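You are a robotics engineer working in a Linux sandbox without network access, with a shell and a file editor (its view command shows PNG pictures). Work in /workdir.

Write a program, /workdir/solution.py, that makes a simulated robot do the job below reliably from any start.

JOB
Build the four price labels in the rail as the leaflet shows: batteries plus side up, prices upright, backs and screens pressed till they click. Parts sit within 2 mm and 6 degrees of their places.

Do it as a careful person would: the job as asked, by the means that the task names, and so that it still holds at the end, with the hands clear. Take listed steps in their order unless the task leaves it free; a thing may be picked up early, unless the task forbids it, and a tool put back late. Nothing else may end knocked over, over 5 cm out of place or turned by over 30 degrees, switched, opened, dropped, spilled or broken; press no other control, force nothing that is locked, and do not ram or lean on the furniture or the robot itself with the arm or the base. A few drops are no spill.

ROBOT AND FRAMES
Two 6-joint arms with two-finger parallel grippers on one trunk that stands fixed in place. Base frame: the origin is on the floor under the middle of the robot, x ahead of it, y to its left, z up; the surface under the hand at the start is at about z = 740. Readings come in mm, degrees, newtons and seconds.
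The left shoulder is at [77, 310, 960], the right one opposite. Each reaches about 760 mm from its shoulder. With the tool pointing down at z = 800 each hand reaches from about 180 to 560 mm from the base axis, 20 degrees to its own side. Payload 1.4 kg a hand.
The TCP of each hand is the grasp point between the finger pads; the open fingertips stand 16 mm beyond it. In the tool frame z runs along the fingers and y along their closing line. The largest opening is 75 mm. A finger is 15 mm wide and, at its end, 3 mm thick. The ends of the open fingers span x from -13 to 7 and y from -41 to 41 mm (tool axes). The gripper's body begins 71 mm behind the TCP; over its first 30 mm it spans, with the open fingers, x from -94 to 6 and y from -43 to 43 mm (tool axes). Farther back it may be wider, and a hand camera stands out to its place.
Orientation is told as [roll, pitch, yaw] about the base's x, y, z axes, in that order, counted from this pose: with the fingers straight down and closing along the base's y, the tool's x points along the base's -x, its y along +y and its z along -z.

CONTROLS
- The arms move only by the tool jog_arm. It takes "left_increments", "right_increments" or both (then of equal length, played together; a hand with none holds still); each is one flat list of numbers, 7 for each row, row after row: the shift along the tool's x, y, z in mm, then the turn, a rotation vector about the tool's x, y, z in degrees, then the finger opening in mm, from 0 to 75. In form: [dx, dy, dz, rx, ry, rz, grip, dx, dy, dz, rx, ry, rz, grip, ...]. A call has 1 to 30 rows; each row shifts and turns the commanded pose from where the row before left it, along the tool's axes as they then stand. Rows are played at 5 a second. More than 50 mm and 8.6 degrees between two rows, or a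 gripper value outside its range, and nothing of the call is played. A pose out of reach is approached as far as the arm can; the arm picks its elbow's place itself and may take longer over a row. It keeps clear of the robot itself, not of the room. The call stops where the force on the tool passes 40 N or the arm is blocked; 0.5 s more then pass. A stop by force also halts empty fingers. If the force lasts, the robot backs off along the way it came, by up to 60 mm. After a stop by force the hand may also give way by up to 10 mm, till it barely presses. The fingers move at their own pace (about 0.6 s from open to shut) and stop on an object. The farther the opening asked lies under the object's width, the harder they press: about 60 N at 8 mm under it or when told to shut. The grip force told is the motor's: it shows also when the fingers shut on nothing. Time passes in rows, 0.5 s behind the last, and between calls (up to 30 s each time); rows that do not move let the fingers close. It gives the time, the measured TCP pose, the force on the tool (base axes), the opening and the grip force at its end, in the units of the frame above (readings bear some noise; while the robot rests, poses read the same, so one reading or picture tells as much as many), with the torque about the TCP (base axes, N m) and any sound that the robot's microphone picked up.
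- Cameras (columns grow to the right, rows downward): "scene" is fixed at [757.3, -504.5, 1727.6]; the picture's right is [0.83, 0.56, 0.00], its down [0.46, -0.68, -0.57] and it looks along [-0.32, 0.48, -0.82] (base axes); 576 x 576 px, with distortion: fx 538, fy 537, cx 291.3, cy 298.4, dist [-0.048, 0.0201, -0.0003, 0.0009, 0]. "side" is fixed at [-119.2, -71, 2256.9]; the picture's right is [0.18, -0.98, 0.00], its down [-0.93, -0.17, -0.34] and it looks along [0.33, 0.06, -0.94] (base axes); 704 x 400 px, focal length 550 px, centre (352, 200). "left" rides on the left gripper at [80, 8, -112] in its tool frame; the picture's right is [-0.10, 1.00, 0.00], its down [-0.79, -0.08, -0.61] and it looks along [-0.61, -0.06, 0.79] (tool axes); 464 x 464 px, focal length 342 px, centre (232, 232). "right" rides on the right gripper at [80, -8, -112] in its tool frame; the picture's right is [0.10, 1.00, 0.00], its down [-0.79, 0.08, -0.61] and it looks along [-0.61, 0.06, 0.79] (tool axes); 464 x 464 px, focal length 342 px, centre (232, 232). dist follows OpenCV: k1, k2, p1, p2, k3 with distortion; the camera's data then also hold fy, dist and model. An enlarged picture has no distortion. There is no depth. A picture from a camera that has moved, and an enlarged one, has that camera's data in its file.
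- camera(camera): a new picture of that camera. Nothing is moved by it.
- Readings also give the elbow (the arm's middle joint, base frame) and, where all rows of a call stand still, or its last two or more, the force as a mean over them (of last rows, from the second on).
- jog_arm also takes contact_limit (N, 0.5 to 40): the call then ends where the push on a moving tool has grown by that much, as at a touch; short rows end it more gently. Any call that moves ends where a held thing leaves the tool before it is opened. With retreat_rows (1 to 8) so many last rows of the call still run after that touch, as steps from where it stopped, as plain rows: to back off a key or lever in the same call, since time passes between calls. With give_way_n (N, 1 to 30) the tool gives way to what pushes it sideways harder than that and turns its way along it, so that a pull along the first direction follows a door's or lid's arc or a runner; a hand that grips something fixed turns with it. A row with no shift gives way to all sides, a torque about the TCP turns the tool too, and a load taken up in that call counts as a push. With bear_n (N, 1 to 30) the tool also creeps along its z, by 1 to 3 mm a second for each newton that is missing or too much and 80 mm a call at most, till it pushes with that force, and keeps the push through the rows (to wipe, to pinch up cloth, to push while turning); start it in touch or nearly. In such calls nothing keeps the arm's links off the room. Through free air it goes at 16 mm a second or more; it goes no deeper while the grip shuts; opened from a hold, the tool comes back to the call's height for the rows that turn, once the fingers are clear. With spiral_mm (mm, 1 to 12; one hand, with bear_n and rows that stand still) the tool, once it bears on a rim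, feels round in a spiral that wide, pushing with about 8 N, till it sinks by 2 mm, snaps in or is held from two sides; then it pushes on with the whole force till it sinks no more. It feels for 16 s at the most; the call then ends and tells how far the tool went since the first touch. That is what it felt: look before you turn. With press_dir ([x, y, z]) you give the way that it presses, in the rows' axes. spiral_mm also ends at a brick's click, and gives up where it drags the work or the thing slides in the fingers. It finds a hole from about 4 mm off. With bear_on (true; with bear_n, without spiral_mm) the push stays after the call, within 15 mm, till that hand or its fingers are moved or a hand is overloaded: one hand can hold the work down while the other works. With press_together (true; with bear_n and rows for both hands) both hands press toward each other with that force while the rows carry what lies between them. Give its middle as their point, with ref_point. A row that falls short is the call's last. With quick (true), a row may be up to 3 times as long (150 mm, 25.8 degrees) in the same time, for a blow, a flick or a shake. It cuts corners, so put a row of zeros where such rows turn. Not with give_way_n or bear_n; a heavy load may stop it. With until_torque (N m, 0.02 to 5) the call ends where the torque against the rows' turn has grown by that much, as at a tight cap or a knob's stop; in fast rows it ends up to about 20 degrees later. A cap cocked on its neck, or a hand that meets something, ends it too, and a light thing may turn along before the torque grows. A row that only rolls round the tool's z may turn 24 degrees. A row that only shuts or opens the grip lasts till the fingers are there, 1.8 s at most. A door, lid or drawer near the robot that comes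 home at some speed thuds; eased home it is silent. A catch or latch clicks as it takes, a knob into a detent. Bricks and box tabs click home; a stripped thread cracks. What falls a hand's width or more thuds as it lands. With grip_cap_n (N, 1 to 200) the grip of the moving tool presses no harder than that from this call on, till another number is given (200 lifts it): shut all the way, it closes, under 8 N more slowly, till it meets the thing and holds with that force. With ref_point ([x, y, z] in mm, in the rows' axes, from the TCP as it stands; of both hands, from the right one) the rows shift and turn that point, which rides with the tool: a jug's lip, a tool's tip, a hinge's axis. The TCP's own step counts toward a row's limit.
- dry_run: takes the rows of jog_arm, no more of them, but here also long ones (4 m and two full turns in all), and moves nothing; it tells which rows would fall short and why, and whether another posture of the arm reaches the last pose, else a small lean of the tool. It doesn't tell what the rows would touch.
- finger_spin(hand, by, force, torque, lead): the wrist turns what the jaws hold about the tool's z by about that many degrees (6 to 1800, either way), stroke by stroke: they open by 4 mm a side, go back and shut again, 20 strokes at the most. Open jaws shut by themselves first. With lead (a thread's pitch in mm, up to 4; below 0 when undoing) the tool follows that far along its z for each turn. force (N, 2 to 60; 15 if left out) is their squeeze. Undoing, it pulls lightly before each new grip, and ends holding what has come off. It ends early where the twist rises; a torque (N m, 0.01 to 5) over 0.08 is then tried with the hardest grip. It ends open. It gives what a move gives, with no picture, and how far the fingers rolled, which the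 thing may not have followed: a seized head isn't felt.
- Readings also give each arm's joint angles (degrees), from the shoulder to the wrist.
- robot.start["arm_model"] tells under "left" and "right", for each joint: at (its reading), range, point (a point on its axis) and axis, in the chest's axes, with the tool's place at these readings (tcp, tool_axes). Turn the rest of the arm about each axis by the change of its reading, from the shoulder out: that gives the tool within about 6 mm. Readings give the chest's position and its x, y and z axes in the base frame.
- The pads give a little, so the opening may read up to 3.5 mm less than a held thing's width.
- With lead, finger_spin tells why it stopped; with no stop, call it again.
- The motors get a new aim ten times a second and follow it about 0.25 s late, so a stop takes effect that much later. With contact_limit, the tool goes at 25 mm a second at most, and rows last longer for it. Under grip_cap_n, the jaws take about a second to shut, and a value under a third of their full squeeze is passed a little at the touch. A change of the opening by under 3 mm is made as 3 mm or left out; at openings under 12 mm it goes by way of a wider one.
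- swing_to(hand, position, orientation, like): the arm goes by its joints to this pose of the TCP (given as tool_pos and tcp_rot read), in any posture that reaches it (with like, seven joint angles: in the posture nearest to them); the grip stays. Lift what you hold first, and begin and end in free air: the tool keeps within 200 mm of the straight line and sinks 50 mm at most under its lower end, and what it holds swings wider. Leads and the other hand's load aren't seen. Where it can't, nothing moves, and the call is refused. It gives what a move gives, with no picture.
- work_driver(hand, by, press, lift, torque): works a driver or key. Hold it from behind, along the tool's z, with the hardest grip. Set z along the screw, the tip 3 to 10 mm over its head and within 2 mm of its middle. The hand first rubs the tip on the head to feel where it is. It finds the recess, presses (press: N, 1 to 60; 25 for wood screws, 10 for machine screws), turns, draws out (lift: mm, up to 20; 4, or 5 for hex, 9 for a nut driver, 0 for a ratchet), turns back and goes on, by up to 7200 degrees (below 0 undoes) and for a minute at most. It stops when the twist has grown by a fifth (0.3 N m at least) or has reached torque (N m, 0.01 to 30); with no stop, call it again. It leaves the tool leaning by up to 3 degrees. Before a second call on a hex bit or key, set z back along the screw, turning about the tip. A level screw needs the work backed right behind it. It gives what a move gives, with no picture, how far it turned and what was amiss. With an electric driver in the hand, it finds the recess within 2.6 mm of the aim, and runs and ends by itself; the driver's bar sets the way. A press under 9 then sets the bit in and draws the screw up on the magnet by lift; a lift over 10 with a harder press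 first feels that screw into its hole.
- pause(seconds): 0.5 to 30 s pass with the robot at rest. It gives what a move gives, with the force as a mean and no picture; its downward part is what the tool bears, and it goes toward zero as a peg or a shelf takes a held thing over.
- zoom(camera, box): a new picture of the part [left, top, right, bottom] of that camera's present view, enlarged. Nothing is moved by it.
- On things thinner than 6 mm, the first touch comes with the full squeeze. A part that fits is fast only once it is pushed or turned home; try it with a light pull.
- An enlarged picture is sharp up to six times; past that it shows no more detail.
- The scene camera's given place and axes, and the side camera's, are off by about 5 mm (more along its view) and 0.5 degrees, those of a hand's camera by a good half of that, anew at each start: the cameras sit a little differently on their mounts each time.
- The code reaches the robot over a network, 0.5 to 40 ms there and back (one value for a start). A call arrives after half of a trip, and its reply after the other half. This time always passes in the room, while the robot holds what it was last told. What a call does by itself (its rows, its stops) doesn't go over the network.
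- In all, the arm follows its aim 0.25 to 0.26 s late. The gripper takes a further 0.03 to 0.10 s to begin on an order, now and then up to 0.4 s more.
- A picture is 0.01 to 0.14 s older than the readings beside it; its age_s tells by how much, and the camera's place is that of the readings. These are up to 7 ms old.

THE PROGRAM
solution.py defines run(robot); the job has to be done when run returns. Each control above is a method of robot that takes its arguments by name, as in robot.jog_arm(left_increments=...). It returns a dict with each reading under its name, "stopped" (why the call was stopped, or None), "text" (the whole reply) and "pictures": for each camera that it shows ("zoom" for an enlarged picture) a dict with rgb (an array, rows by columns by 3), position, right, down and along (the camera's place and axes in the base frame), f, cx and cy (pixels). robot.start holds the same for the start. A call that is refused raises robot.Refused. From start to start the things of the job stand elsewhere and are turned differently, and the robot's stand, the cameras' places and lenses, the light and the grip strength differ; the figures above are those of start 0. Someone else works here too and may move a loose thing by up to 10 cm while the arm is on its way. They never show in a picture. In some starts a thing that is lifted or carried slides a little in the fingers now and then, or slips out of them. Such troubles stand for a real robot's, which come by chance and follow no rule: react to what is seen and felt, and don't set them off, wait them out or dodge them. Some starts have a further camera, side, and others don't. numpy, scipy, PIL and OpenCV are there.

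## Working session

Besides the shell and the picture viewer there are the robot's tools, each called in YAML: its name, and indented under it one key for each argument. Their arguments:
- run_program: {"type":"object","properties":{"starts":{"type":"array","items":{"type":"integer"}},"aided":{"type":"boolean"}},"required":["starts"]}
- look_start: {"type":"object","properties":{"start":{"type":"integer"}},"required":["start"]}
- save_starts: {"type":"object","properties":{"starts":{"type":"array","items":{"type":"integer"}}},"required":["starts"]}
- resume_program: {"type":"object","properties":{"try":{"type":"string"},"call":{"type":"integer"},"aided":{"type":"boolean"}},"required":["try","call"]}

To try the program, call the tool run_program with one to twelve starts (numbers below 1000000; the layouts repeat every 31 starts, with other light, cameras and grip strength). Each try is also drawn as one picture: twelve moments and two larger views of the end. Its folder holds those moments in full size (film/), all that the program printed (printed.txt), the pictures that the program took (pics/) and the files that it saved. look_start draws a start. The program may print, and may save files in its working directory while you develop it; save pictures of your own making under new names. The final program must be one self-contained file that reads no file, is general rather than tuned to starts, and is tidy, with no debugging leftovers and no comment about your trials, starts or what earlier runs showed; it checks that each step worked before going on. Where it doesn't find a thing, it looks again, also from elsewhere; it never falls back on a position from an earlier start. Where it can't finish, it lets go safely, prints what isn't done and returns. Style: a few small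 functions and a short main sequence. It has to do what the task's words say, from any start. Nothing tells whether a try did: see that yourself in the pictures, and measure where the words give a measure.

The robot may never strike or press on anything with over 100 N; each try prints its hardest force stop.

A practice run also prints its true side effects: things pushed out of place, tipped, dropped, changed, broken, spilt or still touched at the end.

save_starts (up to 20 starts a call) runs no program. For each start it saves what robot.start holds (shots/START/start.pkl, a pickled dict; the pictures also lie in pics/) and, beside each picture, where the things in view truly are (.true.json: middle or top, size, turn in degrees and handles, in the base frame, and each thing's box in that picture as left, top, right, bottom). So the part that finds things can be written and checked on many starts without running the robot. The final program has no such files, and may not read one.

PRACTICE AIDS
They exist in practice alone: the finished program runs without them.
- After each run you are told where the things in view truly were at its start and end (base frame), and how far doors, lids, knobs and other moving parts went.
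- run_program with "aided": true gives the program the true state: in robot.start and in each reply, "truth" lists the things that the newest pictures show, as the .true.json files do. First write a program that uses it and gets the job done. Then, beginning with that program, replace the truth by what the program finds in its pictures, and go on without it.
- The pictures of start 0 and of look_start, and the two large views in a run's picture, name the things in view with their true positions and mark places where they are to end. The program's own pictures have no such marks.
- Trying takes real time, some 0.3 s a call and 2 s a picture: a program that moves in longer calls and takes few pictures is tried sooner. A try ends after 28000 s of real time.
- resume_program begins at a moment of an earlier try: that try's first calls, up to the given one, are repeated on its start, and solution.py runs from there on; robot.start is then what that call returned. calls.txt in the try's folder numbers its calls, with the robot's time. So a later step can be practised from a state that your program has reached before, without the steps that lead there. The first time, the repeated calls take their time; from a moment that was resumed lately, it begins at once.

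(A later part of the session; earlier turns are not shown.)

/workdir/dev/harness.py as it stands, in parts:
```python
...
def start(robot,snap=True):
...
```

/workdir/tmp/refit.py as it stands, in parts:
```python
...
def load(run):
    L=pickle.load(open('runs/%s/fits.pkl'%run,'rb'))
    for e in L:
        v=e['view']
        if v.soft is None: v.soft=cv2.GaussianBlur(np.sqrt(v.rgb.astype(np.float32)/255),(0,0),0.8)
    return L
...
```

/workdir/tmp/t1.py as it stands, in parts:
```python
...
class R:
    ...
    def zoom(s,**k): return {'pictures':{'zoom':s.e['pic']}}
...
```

View /workdir/runs/071_start221/film.png

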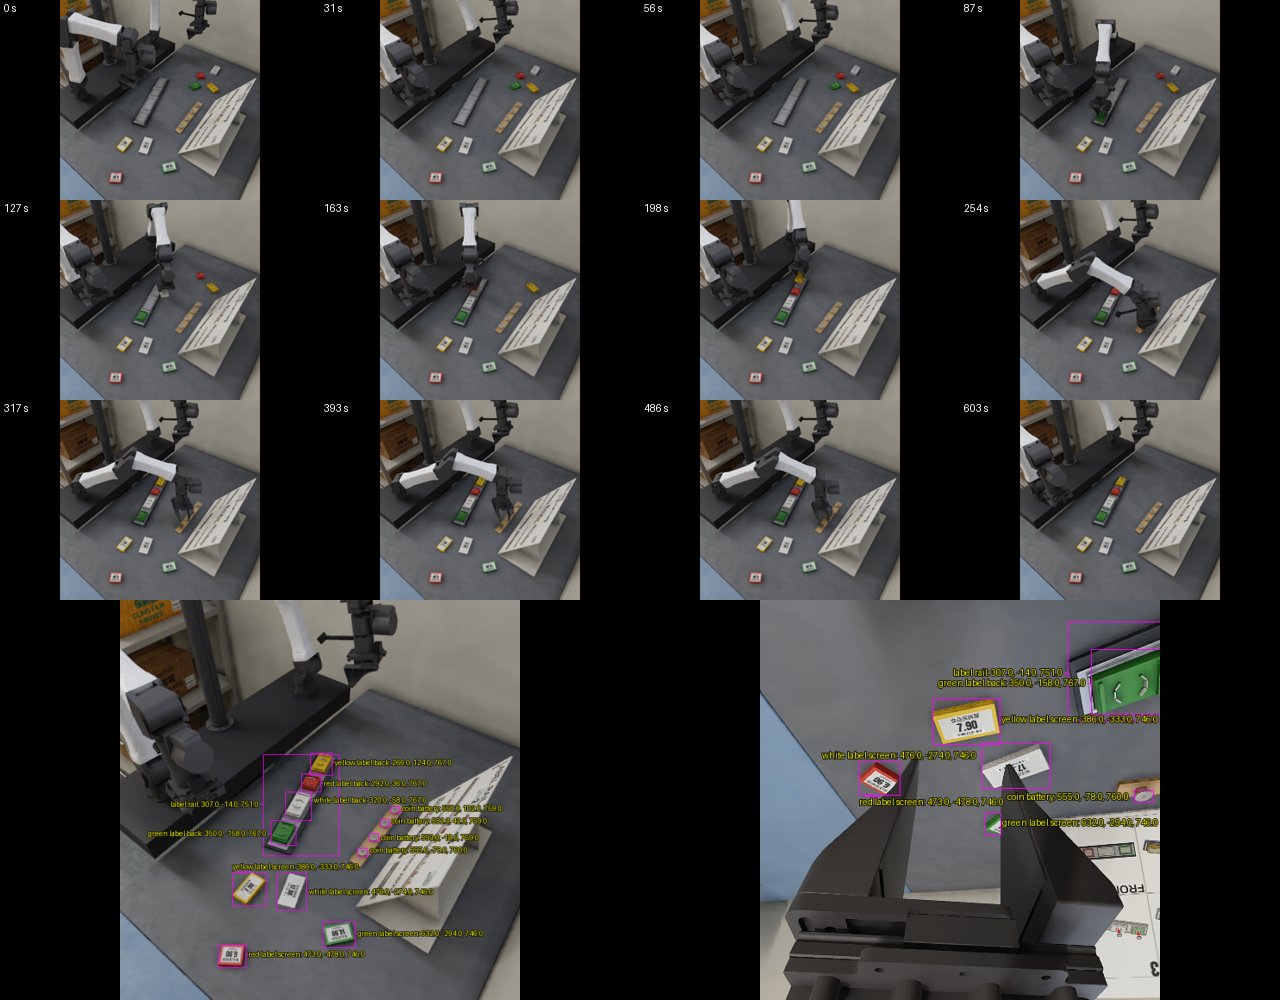

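```bash
cd /workdir && cat dev/harness.py && cat dev/res.sh && cat tmp/show.sh && cat dev/solution_dev.py
```

```text
"""development wrapper: logging and truth"""
import sys,time,pickle,traceback,builtins
import numpy as np
import main as M
from main import *
np.set_printoptions(precision=1,suppress=True,linewidth=200)
LOG=[];ALL={};ROBOT=None;TRUTH={};T0=time.time();OUT=None;NOTES=[]
class Spy:
    def __init__(s,r): s.r=r;s.start=r.start;s.Refused=r.Refused;s.t=0;s.n=0;s.pics=0;s.truth=[];s.take(r.start)
    def take(s,r):
        s.t=r.get('time',s.t)
        if r.get('truth'):
            s.truth=r['truth']
            for t in s.truth:
                if 'coin' not in t['name']: TRUTH[t['name']]=t
    def __getattr__(s,k):
        f=getattr(s.r,k)
        def g(**kw):
            s.n+=1;r=f(**kw);s.take(r);s.pics+=k in('camera','zoom')
            if k not in('camera','zoom'):
                extra=[l for l in r['text'].split('\n') if l and ('out of reach' in l or not l.startswith(('time','left','right','chest','head pan','stopped in','stops so')))];extra=[l for l in extra if 'stops so far' not in l]
                if extra or r['stopped']: say('  reply',(r['stopped'] or '')[:130],extra)
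            return r
        return g
def say(*a): OUT.write(' '.join(('[%d %.0f] '%(ROBOT.n,ROBOT.t)+' '.join(map(str,a))).split())+'\n');OUT.flush()
def note(*a): say('!!',*a);NOTES.append('%d:'%ROBOT.n+' '.join(map(str,a)).replace("Mishap: ","").replace("label's ","").replace('the ','')[:70])
def wrap(obj,name,after=None,before=None):
    f=getattr(obj,name)
    def g(*a,**k):
        if before: before(*a,**k)
        r=f(*a,**k)
        if after: after(r,*a,**k)
        return r
    setattr(obj,name,g)
def truth_pose(t): return shift(t['centre'][0],t['centre'][1],t['foot_top_z'][0])@turn('z',t['yaw'])
def name_of(p): return {'rail':'label rail','battery':'coin battery','board':'battery board'}.get(p.kind,f'{p.colour} label {p.kind}' if p.colour else p.kind)
def true_miss(p):
    D=[t for t in ROBOT.truth if t['name']==name_of(p)];r=TRUTH.get('label rail')
    if not D or not r: return None
    seat=truth_pose(r)@shift(LABELS[p.colour][1],0,SEAT[p.kind])
    t=min(D,key=lambda t:np.linalg.norm(t['centre']-seat[:3,3]))
    return np.r_[apply(inv(seat),truth_pose(t)[:3,3]),(t['yaw']-r['yaw']+180)%360-180,t['tilt']]
def true_place(p):
    D=[t for t in ROBOT.truth if t['name']==name_of(p)] if p.kind=='battery' else [TRUTH.get(name_of(p))]
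    return [(t['centre'],t['yaw'],t['tilt']) for t in D if t]
def sighted(t):
    E=LOG[-3:];e=E[-1];top=max(x['match'] for x in E)
    return '%.2f'%e['match']+('<%.2f'%top if top>e['match']+0.02 else ''),untwist(inv(e['guess'])@e['place'])
def xy(T): return None if T is None else np.r_[T[:3,3],heading(T[:2,0])]
def start(robot,snap=True):
    global ROBOT,OUT
    ROBOT=Spy(robot);OUT=open('log.txt','w');M.print=note
    def fitted(r,view,shape,guess,*a,**k):
        LOG.append(dict(n=ROBOT.n,view=view,cam=view.camera.copy(),blockers=list(view.blockers),shape=shape,guess=guess,args=a,kw=k,place=r[0],match=r[1],truth=ROBOT.truth))
    wrap(M,'fit',fitted);wrap(M,'refit',fitted);wrap(M,'follow',fitted)
    wrap(Arm,'calibrate',lambda r,a:say('calib',untwist(a.mount)))
    wrap(Arm,'approach',lambda r,a,tool,**k:say('  am',untwist(inv(tool)@a.pose),))
    wrap(Arm,'push',lambda r,a,st:say('  push',st[-1][1],'off',untwist(inv(st[-1][0])@a.pose),'F',a.reply[a.hand+'_contact_force']))
    wrap(Arm,'feel',lambda r,a,f:say('  felt',a.clicks,'F',a.reply[a.hand+'_contact_force']))
    wrap(Arm,'grip',lambda r,a,g:g==0 and say('  grip',a.opening))
    wrap(M,'recognise',lambda r,v,t,g,d:r is not None and say('  found',t,'%.2f'%max(e['match'] for e in LOG if e['n']==ROBOT.n),xy(r),'true',true_place(t)))
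    wrap(Bench,'scan',before=lambda b,c:say('scan',c.name,[str(t) for t in b.things if t.pose is None and t.kind!='battery'][:4]))
    wrap(Bench,'sight',lambda r,b,a,v,t,*x:say('  sight',t,*sighted(t),'err',a.error))
    wrap(M,'plus_sign',lambda r,*a:say('  plus %.2f'%r))
    wrap(Bench,'slide',before=lambda b,a,t,p:(say('  slide',p),11.5<np.linalg.norm(p)<30 and NOTES.append('%d:nudge'%ROBOT.n)))
    wrap(Bench,'locate',lambda r,b,a,t,*x:t.base and say('  on base',t,'%.2f'%LOG[-1]['match'],untwist(inv(LOG[-1]['guess'])@LOG[-1]['place'])))
    wrap(Bench,'sight_held',lambda r,b,a,v,p:say('  held',ALL.get(ROBOT.n,'same'),untwist(a.held@DOWN),'over seat',untwist(inv(b.seat(p))@a.pose@a.held),'true',true_miss(p)))
    wrap(Bench,'plan',lambda r,b,p:say('PLAN',p,xy(p.pose),'true',true_place(p),r[0] and (r[0].hand,'tilt %.0f'%np.degrees(np.arccos(-r[1][2,2])),xy(r[2]))))
    wrap(Bench,'plan_drag',lambda r,b,p:(say('  drag',r[0].hand,r[1][:3,3],r[0].joints_for(p.pose@r[1]),r[2]),NOTES.append('%d:drag'%ROBOT.n)))
    wrap(M,'refine',lambda r,v,s,g,d,*a:d[:2]==(4,1) and ALL.update({ROBOT.n:max(ALL.get(ROBOT.n,0),round(float(r[1]),2))}))
    wrap(M,'trace',lambda r,v,p,g,*a:(say('  trace %.2f'%r[1],untwist(inv(g)@r[0])),ALL.update({ROBOT.n:'traced'})))
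    wrap(Bench,'inspect',lambda r,b,a,p,*x:say('  inspect','%.1f'%r,'due',b.due,p.pose is not None and untwist(inv(b.seat(p))@p.pose),'true',true_miss(p)))
    wrap(Bench,'review',before=lambda b,p:(say('review',p),p.kind!='battery' and NOTES.append('%d:review %s'%(ROBOT.n,p.kind))))
    def accepted(r,b,p):
        m=true_miss(p)
        if m is not None and (np.abs(m[:2]).max()>2.6 or abs(m[2])>0.6 or m[4]>1 or p.kind=='screen' and abs(m[3])>5): note('WRONG',p,m)
    wrap(Bench,'accept',accepted)
    if snap: wrap(Bench,'advance',before=lambda b,p:snapshot(b))
    return ROBOT
def finish():
    for e in LOG: e['view'].soft=None
    pickle.dump(LOG,open('fits.pkl','wb'));print('; '.join(NOTES[:14]),'| %d pictures, %.0f s'%(ROBOT.pics,time.time()-T0))
def snapshot(b):
    rs=[(a.reply) for a in b.arms]
    for a in b.arms+b.cameras: a.robot=None
    for a in b.arms: a.reply={k:v for k,v in a.reply.items() if k not in('pictures','truth')}
    pickle.dump(b,open('state_%d.pkl'%ROBOT.n,'wb'))
    for a in b.arms+b.cameras: a.robot=ROBOT
    for a,p in zip(b.arms,rs): a.reply=p
def restore(run,n):
    b=pickle.load(open('/workdir/runs/%s/state_%d.pkl'%(run,n),'rb'));ROBOT.n=n
    for a in b.arms+b.cameras: a.robot=ROBOT
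    for t in b.parts: t.__dict__.setdefault('face',None)
    if not hasattr(b,'posts'): b.posts={t:t.place for t in b.on_board()}
    return b
def whole(robot):
    robot=start(robot)
    try: M.run(robot)
    except Exception: traceback.print_exc(file=OUT);NOTES.insert(0,'CRASH '+traceback.format_exc()[-200:])
    finish()
def resume(robot,run,n,count=1,prep=None):
    robot=start(robot,False)
    try:
        b=restore(run,n);todo=[p for p in b.parts if p in b.things][:count]
        b.clicks-=todo[0].kind!='battery'
        if prep: prep(b,todo[0])
        print([b.install(p) for p in todo])
    except Exception: traceback.print_exc(file=OUT);NOTES.insert(0,'CRASH '+traceback.format_exc()[-200:])
    finish()
#!/bin/bash
# res.sh RUN N COUNT [extra python]: solution.py that resumes from a saved state
cat > /workdir/solution.py <<PY
import sys; sys.path.insert(0,'/workdir/dev')
import harness
from harness import *
prep=None
$4
def run(robot):
    harness.resume(robot,'$1',$2,$3,prep)
    print(''.join(l[:130].rstrip()+'\n' for l in open('log.txt') if any(k in l for k in ('inspect','!!','slide','found','PLAN','reply'))))
PY
show () 
{ 
    awk -v a=$2 -v b=$3 '{n=substr($1,2)+0; if(n>=a&&n<=b) print}' runs/$1/log.txt | grep -v "reply \['stops so far" | cut -c1-${4:-200}
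}
import sys; sys.path.insert(0,'/workdir/dev')
import harness
def run(robot):
    harness.whole(robot)
```

```bash
cd /workdir && cp solution.py tmp/solution_071.py && cp dev/solution_dev.py solution.py
```

```text
(no output)
```

run_program:
  starts: [221]
  aided: true

```text
start 221: the program ran to its end; ended at 751 s after 363 calls; force stops 0; side effects: none; picture: runs/072_start221/film.png
truly, at the start (base frame, mm): label rail middle [307.0, -14.0, 751.0], turned 107.0 degrees; coin battery middle [550.0, 102.0, 759.0], turned -88.0 degrees; coin battery middle [552.0, 42.0, 759.0], turned -88.0 degrees; coin battery middle [553.0, -18.0, 759.0], turned -88.0 degrees; coin battery middle [555.0, -78.0, 759.0], turned -88.0 degrees; green label back middle [456.0, 242.0, 751.0], turned 65.0 degrees; green label screen middle [632.0, -294.0, 746.0], turned -130.0 degrees; white label back middle [487.0, 462.0, 751.0], turned 95.0 degrees; white label screen middle [476.0, -274.0, 746.0], turned -69.0 degrees; red label back middle [433.0, 351.0, 751.0], turned -44.0 degrees; red label screen middle [473.0, -478.0, 746.0], turned -144.0 degrees; yellow label back middle [552.0, 295.0, 751.0], turned -22.0 degrees; yellow label screen middle [386.0, -333.0, 746.0], turned 95.0 degrees; battery board middle [552.0, 12.0, 748.0], turned -88.0 degrees
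truly, at the end (base frame, mm): label rail middle [307.0, -14.0, 751.0], turned 107.0 degrees; coin battery middle [267.0, 124.0, 774.0], turned -135.0 degrees; coin battery middle [293.0, 36.0, 774.0], turned -118.0 degrees; coin battery middle [320.0, -58.0, 774.0], turned 13.0 degrees; coin battery middle [350.0, -157.0, 774.0], turned -14.0 degrees; green label back middle [350.0, -158.0, 767.0], turned -73.0 degrees; green label screen middle [350.0, -158.0, 777.0], turned 106.0 degrees; white label back middle [320.0, -58.0, 767.0], turned -74.0 degrees; white label screen middle [320.0, -58.0, 777.0], turned 106.0 degrees; red label back middle [293.0, 36.0, 767.0], turned -74.0 degrees; red label screen middle [293.0, 36.0, 777.0], turned 106.0 degrees; yellow label back middle [266.0, 124.0, 767.0], turned -74.0 degrees; yellow label screen middle [266.0, 124.0, 777.0], turned 106.0 degrees
28:green back is not where it was expected.; 42:drag; 73:review back | 96 pictures, 670 s
```

```bash
cd /workdir && ls runs/071_start221/pics | sed -n '60,142p' | tr '\n' ' '; echo; cat runs/071_start221/pics/$(ls runs/071_start221/pics | grep json | tail -1); echo; source tmp/show.sh; grep -n "PLAN" runs/072_start221/log.txt | cut -c1-60,  2>/dev/null; grep "PLAN" runs/072_start221/log.txt | sed 's/true \[.*\] (/ (/' | cut -c1-160
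```

```text
078_zoom.png 082_zoom.json 082_zoom.png 093_zoom.json 093_zoom.png 096_zoom.json 096_zoom.png 100_zoom.json 100_zoom.png 104_zoom.json 104_zoom.png 114_zoom.json 114_zoom.png 118_zoom.json 118_zoom.png 123_zoom.json 123_zoom.png 129_zoom.json 129_zoom.png 144_zoom.json 144_zoom.png 150_zoom.json 150_zoom.png 156_zoom.json 156_zoom.png 161_zoom.json 161_zoom.png 167_zoom.json 167_zoom.png 173_zoom.json 173_zoom.png 180_zoom.json 180_zoom.png 185_zoom.json 185_zoom.png 191_zoom.json 191_zoom.png 196_zoom.json 196_zoom.png 202_zoom.json 202_zoom.png 207_zoom.json 207_zoom.png 214_zoom.json 214_zoom.png 221_zoom.json 221_zoom.png 226_zoom.json 226_zoom.png 232_zoom.json 232_zoom.png 237_zoom.json 237_zoom.png 243_zoom.json 243_zoom.png 248_zoom.json 248_zoom.png 255_zoom.json 255_zoom.png 260_zoom.json 260_zoom.png 265_zoom.json 265_zoom.png 271_zoom.json 271_zoom.png 276_zoom.json 276_zoom.png 282_zoom.json 282_zoom.png 288_zoom.json 288_zoom.png 294_zoom.json 294_zoom.png 300_zoom.json 300_zoom.png 305_zoom.json 305_zoom.png 310_zoom.json 310_zoom.png 316_zoom.json 316_zoom.png 321_zoom.json 321_zoom.png 
{"position": [585.3, -100.8, 913.1], "right": [-0.6503, -0.7576, -0.0563], "down": [-0.7359, 0.6098, 0.2943], "along": [-0.1886, 0.2327, -0.9541], "f": 529.7, "cx": 232.0, "cy": 327.9, "age_s": 0.026}
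[42 66] PLAN green label's back [493. 300.3 740. 66. ] true [([478.0, 301.0, 751.0], 66.0, 0)] None
[52 88] PLAN green label's back [ 439.1 234. 740. -115.5]  ('left', 'tilt 30', None)
[82 166] PLAN white label's back [498. 462.7 741.3 -85.2]  ('left', 'tilt 10', None)
[103 210] PLAN red label's back [448.5 349.5 740. 135.2]  ('left', 'tilt 0', None)
[124 249] PLAN yellow label's back [565.4 295.2 740. 157.9]  ('left', 'tilt 20', None)
[141 281] PLAN green label's battery [564.3 -73.5 756.8 31.1]  ('right', 'tilt 20', None)
[168 334] PLAN white label's battery [562.6 -16. 757.6 1.2]  ('right', 'tilt 30', None)
[194 386] PLAN red label's battery [561.9 42.9 757. 136.2]  ('left', 'tilt 30', None)
[221 447] PLAN yellow label's battery [561.2 99.7 757.1 151. ]  ('left', 'tilt 20', None)
[250 508] PLAN green label's screen [ 640.1 -290.8 740. -131. ]  ('right', 'tilt 40', array([430., 0., 740., -60.]))
[262 538] PLAN green label's screen [430. 0. 740. -60.]  ('right', 'tilt 0', None)
[281 578] PLAN white label's screen [ 482.4 -271.4 739.9 -70. ]  ('right', 'tilt 0', None)
[304 627] PLAN red label's screen [ 479.9 -473.3 740. -144.8]  ('right', 'tilt 0', array([430., 0., 740., 120.]))
[316 654] PLAN red label's screen [430. 0. 740. 120.]  ('right', 'tilt 0', None)
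[336 691] PLAN yellow label's screen [ 395. -327.9 740. 94.8]  ('right', 'tilt 20', None)
```

```bash
cd /workdir && wc -l runs/071_start221/calls.txt && grep zoom runs/071_start221/calls.txt | sed -n '28,70p' | tr '\n' ';' ; python - <<'E'
import cv2,numpy as np,json,glob
fs=sorted(glob.glob('/workdir/runs/071_start221/pics/*zoom.png'))
fs=[f for f in fs if int(f.split('/')[-1][:3])>=144]
for f in fs:
    j=json.load(open(f[:-3]+'json'));print(f[-12:-9],j['position'],j['along'])
ims=[cv2.putText(cv2.resize(cv2.imread(f),(400,400)),f[-12:-9],(5,25),0,0.8,(0,255,255),2) for f in fs[:12]]
cv2.imwrite('/workdir/tmp/m221.png',np.vstack([np.hstack(ims[i:i+4]) for i in (0,4,8)]))
E
```

```text
282 runs/071_start221/calls.txt
78 159.2 s zoom;81 165.6 s zoom;84 172.3 s zoom;93 186.8 s zoom;97 193.9 s zoom;101 202.4 s zoom;106 214.6 s zoom;119 247.6 s zoom;124 258.8 s zoom;129 269.5 s zoom;134 280.0 s zoom;139 290.4 s zoom;144 300.7 s zoom;150 316.7 s zoom;155 327.4 s zoom;160 338.0 s zoom;165 348.2 s zoom;170 358.5 s zoom;175 368.9 s zoom;181 382.4 s zoom;187 395.3 s zoom;192 406.5 s zoom;197 416.8 s zoom;202 427.4 s zoom;207 437.9 s zoom;212 448.3 s zoom;218 461.4 s zoom;223 472.4 s zoom;228 482.9 s zoom;233 493.1 s zoom;238 503.4 s zoom;243 514.0 s zoom;249 526.8 s zoom;255 540.0 s zoom;260 551.4 s zoom;265 562.0 s zoom;270 572.3 s zoom;275 582.8 s zoom;280 593.0 s zoom;144 [470.6, -137.8, 889.3] [0.7163, 0.4874, -0.4993]
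150 [468.7, -142.7, 853.0] [0.7126, 0.501, -0.4911]
156 [468.0, -141.9, 850.6] [0.7135, 0.4986, -0.4923]
161 [469.0, -141.6, 852.1] [0.7186, 0.4955, -0.4879]
167 [468.9, -141.5, 852.8] [0.7172, 0.5041, -0.4812]
173 [468.1, -142.0, 852.7] [0.7161, 0.5002, -0.4868]
180 [606.1, -116.6, 934.9] [-0.3284, 0.338, -0.882]
185 [605.3, -114.7, 908.1] [-0.3271, 0.3365, -0.883]
191 [607.3, -115.4, 908.5] [-0.3292, 0.3399, -0.881]
196 [607.9, -117.2, 907.3] [-0.3324, 0.3369, -0.8809]
202 [607.7, -113.8, 907.8] [-0.3292, 0.3362, -0.8823]
207 [608.4, -117.2, 905.2] [-0.3365, 0.3326, -0.881]
214 [609.7, -114.9, 939.6] [-0.3321, 0.337, -0.881]
221 [607.3, -116.6, 937.1] [-0.3303, 0.3345, -0.8826]
226 [608.1, -115.8, 907.0] [-0.3247, 0.3384, -0.8832]
232 [606.7, -115.0, 906.3] [-0.3305, 0.3348, -0.8824]
237 [606.6, -114.5, 907.1] [-0.3316, 0.3314, -0.8832]
243 [608.6, -114.6, 906.0] [-0.3329, 0.3294, -0.8835]
248 [608.3, -115.3, 908.4] [-0.3322, 0.3365, -0.8811]
255 [590.1, -99.1, 946.9] [-0.2189, 0.2287, -0.9485]
260 [591.9, -99.0, 914.0] [-0.219, 0.2307, -0.9481]
265 [589.2, -100.1, 915.4] [-0.21, 0.2321, -0.9498]
271 [592.4, -101.2, 916.8] [-0.2085, 0.2355, -0.9493]
276 [589.6, -98.7, 915.8] [-0.2075, 0.2318, -0.9504]
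282 [586.3, -102.9, 912.7] [-0.1961, 0.2412, -0.9505]
288 [586.6, -101.2, 946.1] [-0.1901, 0.2395, -0.9521]
294 [597.6, -100.8, 942.1] [-0.2675, 0.2419, -0.9327]
300 [597.4, -100.5, 912.5] [-0.2512, 0.2377, -0.9383]
305 [587.4, -99.3, 917.5] [-0.1887, 0.2328, -0.9541]
310 [588.1, -100.4, 912.7] [-0.1979, 0.2329, -0.9521]
316 [586.3, -101.1, 913.0] [-0.1933, 0.2306, -0.9537]
321 [585.3, -100.8, 913.1] [-0.1886, 0.2327, -0.9541]
```

View /workdir/tmp/m221.png

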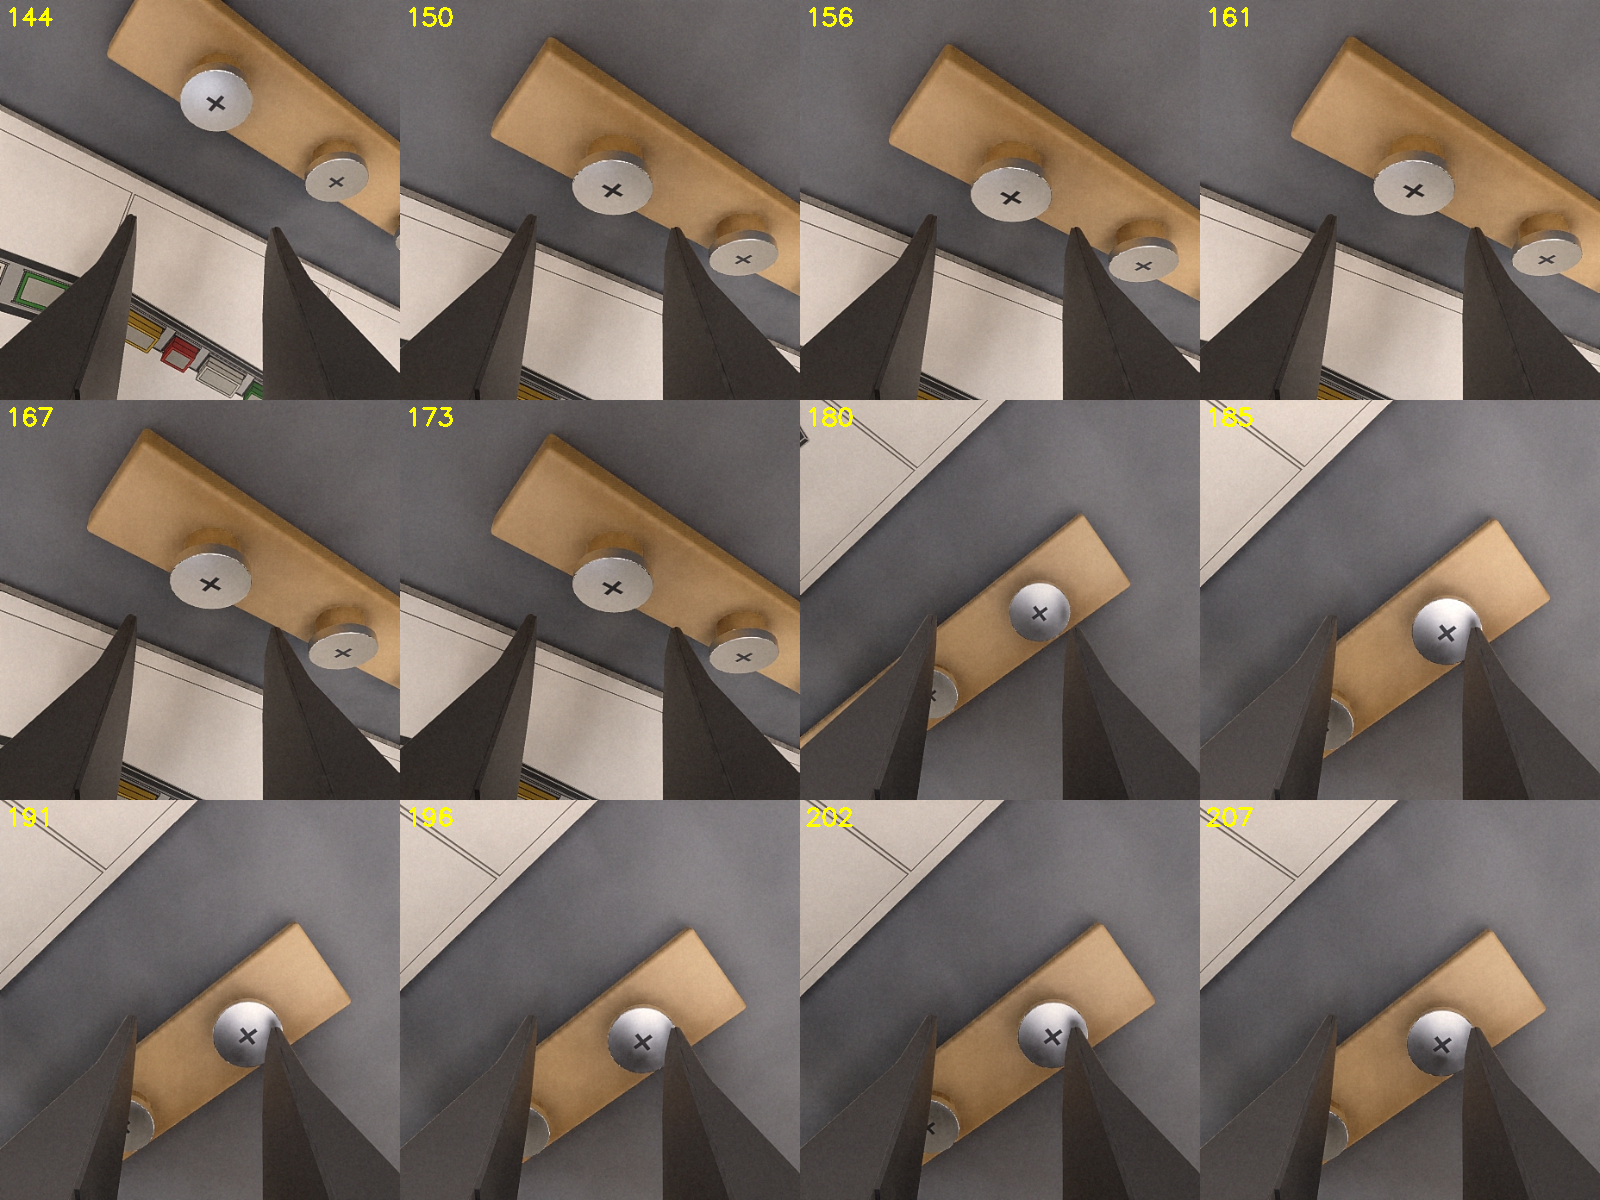

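```bash
cd /workdir && sed -n '1,104p' runs/071_start221/calls.txt | awk '{printf "%s:%s:%s ",$1,$2,substr($4,1,4)}'; echo; echo; sed -n '1,60p' runs/072_start221/calls.txt | awk '{printf "%s:%s:%s ",$1,$2,substr($4,1,4)}'; echo; source tmp/show.sh; show 072_start221 0 42 150 | grep -v found; python - <<'E'
import json,glob
for f in sorted(glob.glob('/workdir/runs/071_start221/pics/*.json'))[:30]:
    j=json.load(open(f));print(f.split('/')[-1],j.get('position'),j.get('along'))
E
```

```text
1:1.3:swin 2:2.9:jog_ 3:2.9:zoom 4:4.3:jog_ 5:4.3:zoom 6:5.7:jog_ 7:5.7:zoom 8:9.6:swin 9:11.1:jog_ 10:11.1:zoom 11:12.5:jog_ 12:12.5:zoom 13:14.1:jog_ 14:14.1:zoom 15:16.6:came 16:30.8:zoom 17:32.2:zoom 18:32.7:zoom 19:33.1:zoom 20:33.4:zoom 21:33.9:zoom 22:34.4:zoom 23:34.9:zoom 24:35.3:zoom 25:35.9:zoom 26:39.6:jog_ 27:41.8:jog_ 28:41.8:zoom 29:46.4:jog_ 30:49.4:jog_ 31:51.6:jog_ 32:51.6:zoom 33:56.4:jog_ 34:59.6:jog_ 35:61.8:jog_ 36:61.8:zoom 37:65.2:jog_ 38:66.5:jog_ 39:66.5:zoom 40:73.2:jog_ 41:74.5:jog_ 42:76.7:jog_ 43:76.7:zoom 44:82.0:jog_ 45:84.3:jog_ 46:84.3:zoom 47:87.2:jog_ 48:88.3:jog_ 49:100.6:jog_ 50:101.9:jog_ 51:103.1:jog_ 52:103.8:swin 53:110.7:jog_ 54:113.2:jog_ 55:115.5:jog_ 56:115.5:zoom 57:119.0:jog_ 58:120.3:jog_ 59:120.3:zoom 60:127.0:jog_ 61:129.1:jog_ 62:131.2:jog_ 63:131.3:zoom 64:137.0:jog_ 65:139.3:jog_ 66:139.3:zoom 67:142.6:jog_ 68:143.7:jog_ 69:144.7:jog_ 70:145.4:jog_ 71:146.8:jog_ 72:147.9:jog_ 73:152.4:jog_ 74:154.5:jog_ 75:154.5:zoom 76:157.8:jog_ 77:159.2:jog_ 78:159.2:zoom 79:163.4:jog_ 80:165.6:jog_ 81:165.6:zoom 82:169.9:jog_ 83:172.3:jog_ 84:172.3:zoom 85:175.3:jog_ 86:176.4:jog_ 87:177.7:jog_ 88:179.1:jog_ 89:180.2:jog_ 90:180.9:swin 91:184.6:jog_ 92:186.8:jog_ 93:186.8:zoom 94:190.2:jog_ 95:192.5:jog_ 96:193.9:jog_ 97:193.9:zoom 98:197.9:jog_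 99:200.1:jog_ 100:202.4:jog_ 101:202.4:zoom 102:207.6:jog_ 103:209.9:jog_ 104:212.3:jog_ 

1:1.3:swin 2:2.9:jog_ 3:2.9:zoom 4:4.3:jog_ 5:4.3:zoom 6:5.7:jog_ 7:5.7:zoom 8:9.3:swin 9:10.8:jog_ 10:10.9:zoom 11:12.7:jog_ 12:12.7:zoom 13:14.1:jog_ 14:14.1:zoom 15:16.5:came 16:31.7:zoom 17:33.1:zoom 18:33.5:zoom 19:34.0:zoom 20:34.5:zoom 21:34.9:zoom 22:35.5:zoom 23:35.9:zoom 24:36.3:zoom 25:37.0:zoom 26:40.6:jog_ 27:42.7:jog_ 28:42.7:zoom 29:44.4:came 30:44.5:zoom 31:45.1:came 32:45.2:zoom 33:49.0:jog_ 34:49.0:came 35:49.1:zoom 36:53.1:jog_ 37:55.3:jog_ 38:55.3:zoom 39:60.5:jog_ 40:63.5:jog_ 41:65.7:jog_ 42:65.7:zoom 43:72.9:jog_ 44:75.9:jog_ 45:78.0:jog_ 46:78.0:zoom 47:81.8:jog_ 48:83.3:jog_ 49:86.6:jog_ 50:87.8:jog_ 51:87.8:came 52:87.9:zoom 53:92.2:jog_ 54:94.3:jog_ 55:94.3:zoom 56:98.0:jog_ 57:99.5:jog_ 58:99.5:zoom 59:106.2:jog_ 60:107.9:jog_ 
[7 6] calib [ 83.6 7.4 -115.4 -28.5 -31.2 91.8]
[14 14] calib [ 78.5 -8.9 -110. -30.6 -27.6 81. ]
[14 14] scan scene ['rail', 'board', 'leaflet', "green label's back"]
[27 43] am [ 0.5 -0.2 0.4 -0.2 0.2 -0. ]
[28 43] !! Mishap: the green label's back is not where it was expected.
[28 43] scan scene ["green label's back"]
[30 43] scan side ["green label's back"]
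[33 49] scan scene ["green label's back"]
[37 55] am [-0.6 1. 0.3 -0.3 -0. 0.1]
[38 55] sight white label's back 0.75 [-11.2 22. -3.6 5.3 0. -1.6] err [ -0.3 -0.2 -0. -4.7 1.8 -2. -12.9 10.3 3.8]
[41 66] am [ 1.5 0.6 1. -0. 0. -0.1]
[42 66] sight white label's screen 0.95 [ 0.7 -9.3 -0.7 -0.1 0.8 -2. ] err [ 0.1 -0. 0. -0.4 0.6 -1.7 4.6 5.2 1.1]
[42 66] PLAN green label's back [493. 300.3 740. 66. ] true [([478.0, 301.0, 751.0], 66.0, 0)] None
[42 66] drag left [-0.7 1.5 31.9] [-1. 50.3 81.3 43.3 -2. 0.7] [-64.3 -76.6 0. ]
000_left.json [201.5, 443.5, 1069.1] [0.5974, -0.0545, -0.8]
000_right.json [213.6, -167.3, 1094.8] [0.6068, 0.074, -0.7914]
000_scene.json [817.2, -590.8, 1593.4] [-0.3892, 0.5237, -0.7578]
000_side.json [101.1, -185.6, 1871.6] [0.2777, 0.1832, -0.943]
003_zoom.json [157.1, 301.9, 1067.9] [0.7228, 0.1235, -0.6799]
005_zoom.json [157.0, 302.1, 1067.8] [0.7224, 0.1249, -0.6801]
008_zoom.json [157.0, 302.0, 1067.8] [0.7223, 0.1244, -0.6802]
012_zoom.json [160.6, -299.4, 1067.7] [0.7199, -0.1345, -0.681]
014_zoom.json [160.6, -299.4, 1067.7] [0.7199, -0.1344, -0.6811]
016_zoom.json [160.5, -299.4, 1067.6] [0.7198, -0.1343, -0.6812]
017_scene.json [817.2, -590.8, 1593.4] [-0.3892, 0.5237, -0.7578]
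018_zoom.json [817.2, -590.8, 1593.4] [-0.3892, 0.5237, -0.7578]
020_zoom.json [817.2, -590.8, 1593.4] [-0.3892, 0.5237, -0.7578]
021_zoom.json [817.2, -590.8, 1593.4] [-0.3892, 0.5237, -0.7578]
022_zoom.json [817.2, -590.8, 1593.4] [-0.3892, 0.5237, -0.7578]
023_zoom.json [817.2, -590.8, 1593.4] [-0.3892, 0.5237, -0.7578]
024_zoom.json [817.2, -590.8, 1593.4] [-0.3892, 0.5237, -0.7578]
025_zoom.json [817.2, -590.8, 1593.4] [-0.3892, 0.5237, -0.7578]
026_zoom.json [817.2, -590.8, 1593.4] [-0.3892, 0.5237, -0.7578]
027_zoom.json [817.2, -590.8, 1593.4] [-0.3892, 0.5237, -0.7578]
028_zoom.json [817.2, -590.8, 1593.4] [-0.3892, 0.5237, -0.7578]
033_zoom.json [428.4, 174.8, 920.8] [0.3149, 0.5235, -0.7917]
038_zoom.json [451.0, -197.7, 915.6] [0.2669, -0.5489, -0.7921]
044_zoom.json [394.7, 129.1, 848.6] [0.4323, 0.8185, -0.3784]
047_zoom.json [395.2, 126.8, 819.3] [0.4404, 0.8143, -0.378]
052_zoom.json [339.6, -20.4, 859.8] [0.1769, -0.8655, -0.4687]
056_zoom.json [329.2, -26.7, 854.5] [0.1885, -0.8716, -0.4525]
069_zoom.json [497.6, 353.9, 892.7] [-0.0325, 0.7353, -0.6769]
073_zoom.json [493.5, 352.7, 855.9] [-0.0479, 0.739, -0.672]
078_zoom.json [311.8, 42.0, 903.0] [0.1095, -0.6718, -0.7326]
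```

```bash
cd /workdir && cat > solution.py <<'E'
def run(robot):
    print(' | '.join(l for l in robot.start['text'].split('\n') if l and not l.startswith(('chest',)) and 'torque' not in l and 'elbow' not in l and 'finger' not in l))
E
```

```text
(no output)
```

resume_program:
  try: "071_start221"
  call: 33

```text
start 221: the program ran to its end; ended at 56 s after 0 calls; force stops 0; side effects: none; picture: runs/073_start221/film.png
truly, at the start (base frame, mm): label rail middle [307.0, -14.0, 751.0], turned 107.0 degrees; coin battery middle [550.0, 102.0, 759.0], turned -88.0 degrees; coin battery middle [552.0, 42.0, 759.0], turned -88.0 degrees; coin battery middle [553.0, -18.0, 759.0], turned -88.0 degrees; coin battery middle [555.0, -78.0, 759.0], turned -88.0 degrees; green label back middle [456.0, 242.0, 751.0], turned 65.0 degrees; green label screen middle [632.0, -294.0, 746.0], turned -130.0 degrees; white label back middle [487.0, 462.0, 751.0], turned 95.0 degrees; white label screen middle [476.0, -274.0, 746.0], turned -69.0 degrees; red label back middle [433.0, 351.0, 751.0], turned -44.0 degrees; red label screen middle [473.0, -478.0, 746.0], turned -144.0 degrees; yellow label back middle [552.0, 295.0, 751.0], turned -22.0 degrees; yellow label screen middle [386.0, -333.0, 746.0], turned 95.0 degrees; battery board middle [552.0, 12.0, 748.0], turned -88.0 degrees
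truly, at the end (base frame, mm): label rail middle [307.0, -14.0, 751.0], turned 107.0 degrees; coin battery middle [550.0, 102.0, 759.0], turned -88.0 degrees; coin battery middle [552.0, 42.0, 759.0], turned -88.0 degrees; coin battery middle [553.0, -18.0, 759.0], turned -88.0 degrees; coin battery middle [555.0, -78.0, 759.0], turned -88.0 degrees; green label back middle [456.0, 242.0, 751.0], turned 65.0 degrees; green label screen middle [632.0, -294.0, 746.0], turned -130.0 degrees; white label back middle [487.0, 462.0, 751.0], turned 95.0 degrees; white label screen middle [476.0, -274.0, 746.0], turned -69.0 degrees; red label back middle [433.0, 351.0, 751.0], turned -44.0 degrees; red label screen middle [473.0, -478.0, 746.0], turned -144.0 degrees; yellow label back middle [552.0, 295.0, 751.0], turned -22.0 degrees; yellow label screen middle [386.0, -333.0, 746.0], turned 95.0 degrees
time: 56.4 | left_tool_pos: [244.4, 315.8, 961.9] | left_tcp_rot: [2.7, -4.4, 13.3] | left_contact_force: [3.9, -1.1, 1.8] | left_mean force: [4.32, -0.72, 1.4] | left_joint angles: [-4.0, -13.1, 0.0, 119.7, 69.5, 93.4, 9.3] | right_tool_pos: [250.4, -320.7, 970.1] | right_tcp_rot: [0.5, -9.0, -17.0] | right_contact_force: [3.1, 0.6, 2.2] | right_mean force: [3.12, 0.86, 2.17] | right_joint angles: [-7.5, -16.6, 0.0, 120.0, 67.6, 91.0, 9.5] | right joints allow a turn about the tool's z of: [120.0, -140.0]
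```

resume_program:
  try: "071_start221"
  call: 113

```text
start 221: the program ran to its end; ended at 236 s after 0 calls; force stops 0; side effects: none; picture: runs/074_start221/film.png
truly, at the start (base frame, mm): label rail middle [307.0, -14.0, 751.0], turned 107.0 degrees; coin battery middle [550.0, 102.0, 759.0], turned -88.0 degrees; coin battery middle [552.0, 42.0, 759.0], turned -88.0 degrees; coin battery middle [553.0, -18.0, 759.0], turned -88.0 degrees; coin battery middle [555.0, -78.0, 759.0], turned -88.0 degrees; green label back middle [456.0, 242.0, 751.0], turned 65.0 degrees; green label screen middle [632.0, -294.0, 746.0], turned -130.0 degrees; white label back middle [487.0, 462.0, 751.0], turned 95.0 degrees; white label screen middle [476.0, -274.0, 746.0], turned -69.0 degrees; red label back middle [433.0, 351.0, 751.0], turned -44.0 degrees; red label screen middle [473.0, -478.0, 746.0], turned -144.0 degrees; yellow label back middle [552.0, 295.0, 751.0], turned -22.0 degrees; yellow label screen middle [386.0, -333.0, 746.0], turned 95.0 degrees; battery board middle [552.0, 12.0, 748.0], turned -88.0 degrees
truly, at the end (base frame, mm): label rail middle [307.0, -14.0, 751.0], turned 107.0 degrees; coin battery middle [550.0, 102.0, 759.0], turned -88.0 degrees; coin battery middle [552.0, 42.0, 759.0], turned -88.0 degrees; coin battery middle [553.0, -18.0, 759.0], turned -88.0 degrees; coin battery middle [555.0, -78.0, 759.0], turned -88.0 degrees; green label back middle [350.0, -158.0, 767.0], turned -74.0 degrees; green label screen middle [632.0, -294.0, 746.0], turned -130.0 degrees; white label back middle [320.0, -58.0, 768.0], turned -74.0 degrees; white label screen middle [476.0, -274.0,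 746.0], turned -69.0 degrees; red label back middle [293.0, 36.0, 767.0], turned -74.0 degrees; red label screen middle [473.0, -478.0, 746.0], turned -144.0 degrees; yellow label back middle [266.0, 124.0, 767.0], turned -74.0 degrees; yellow label screen middle [386.0, -333.0, 746.0], turned 95.0 degrees
time: 235.5 | left_tool_pos: [244.1, 315.5, 965.8] | left_tcp_rot: [2.5, -4.4, 13.4] | left_contact_force: [-0.3, -1.2, -3.6] | left_mean force: [0.01, -0.46, -3.84] | left_joint angles: [-4.1, -13.3, 0.0, 118.9, 70.4, 93.2, 9.3] | right_tool_pos: [248.0, -320.9, 968.6] | right_tcp_rot: [0.4, -8.6, -17.0] | right_contact_force: [-0.5, -0.5, -0.1] | right_mean force: [-0.27, -0.27, -0.27] | right_joint angles: [-7.6, -16.7, 0.0, 120.5, 67.7, 91.0, 9.3] | left joints allow a turn about the tool's z of: [140.0, -110.0]
```

resume_program:
  try: "071_start221"
  call: 114

```text
start 221: the program ran to its end; ended at 239 s after 0 calls; force stops 0; side effects: none; picture: runs/075_start221/film.png
truly, at the start (base frame, mm): label rail middle [307.0, -14.0, 751.0], turned 107.0 degrees; coin battery middle [550.0, 102.0, 759.0], turned -88.0 degrees; coin battery middle [552.0, 42.0, 759.0], turned -88.0 degrees; coin battery middle [553.0, -18.0, 759.0], turned -88.0 degrees; coin battery middle [555.0, -78.0, 759.0], turned -88.0 degrees; green label back middle [456.0, 242.0, 751.0], turned 65.0 degrees; green label screen middle [632.0, -294.0, 746.0], turned -130.0 degrees; white label back middle [487.0, 462.0, 751.0], turned 95.0 degrees; white label screen middle [476.0, -274.0, 746.0], turned -69.0 degrees; red label back middle [433.0, 351.0, 751.0], turned -44.0 degrees; red label screen middle [473.0, -478.0, 746.0], turned -144.0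 degrees; yellow label back middle [552.0, 295.0, 751.0], turned -22.0 degrees; yellow label screen middle [386.0, -333.0, 746.0], turned 95.0 degrees; battery board middle [552.0, 12.0, 748.0], turned -88.0 degrees
truly, at the end (base frame, mm): label rail middle [307.0, -14.0, 751.0], turned 107.0 degrees; coin battery middle [550.0, 102.0, 759.0], turned -88.0 degrees; coin battery middle [552.0, 42.0, 759.0], turned -88.0 degrees; coin battery middle [553.0, -18.0, 759.0], turned -88.0 degrees; coin battery middle [555.0, -78.0, 759.0], turned -88.0 degrees; green label back middle [350.0, -158.0, 767.0], turned -74.0 degrees; green label screen middle [632.0, -294.0, 746.0], turned -130.0 degrees; white label back middle [320.0, -58.0, 768.0], turned -74.0 degrees; white label screen middle [476.0, -274.0, 746.0], turned -69.0 degrees; red label back middle [293.0, 36.0, 767.0], turned -74.0 degrees; red label screen middle [473.0, -478.0, 746.0], turned -144.0 degrees; yellow label back middle [266.0, 124.0, 767.0], turned -74.0 degrees; yellow label screen middle [386.0, -333.0, 746.0], turned 95.0 degrees; battery board middle [552.0, 12.0, 748.0], turned -88.0 degrees; leaflet middle [716.0, -2.0, 873.0], turned -88.0 degrees
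time: 239.3 | left_tool_pos: [244.2, 316.2, 966.3] | left_tcp_rot: [2.5, -4.5, 13.6] | left_contact_force: [0.0, -1.2, -3.2] | left_mean force: [0.38, -0.81, -3.63] | left_joint angles: [-4.3, -13.3, 0.0, 118.8, 70.4, 93.2, 9.3] | right_tool_pos: [562.6, -76.8, 824.6] | right_tcp_rot: [1.5, -19.6, 28.4] | right_contact_force: [-13.4, -6.3, -0.8] | right_mean force: [-11.05, -5.08, -0.87] | right_joint angles: [23.4, 65.1, 0.0, 39.9, 55.7, 86.9, -4.8] | right joints allow a turn about the tool's z of: [120.0, -110.0]
```

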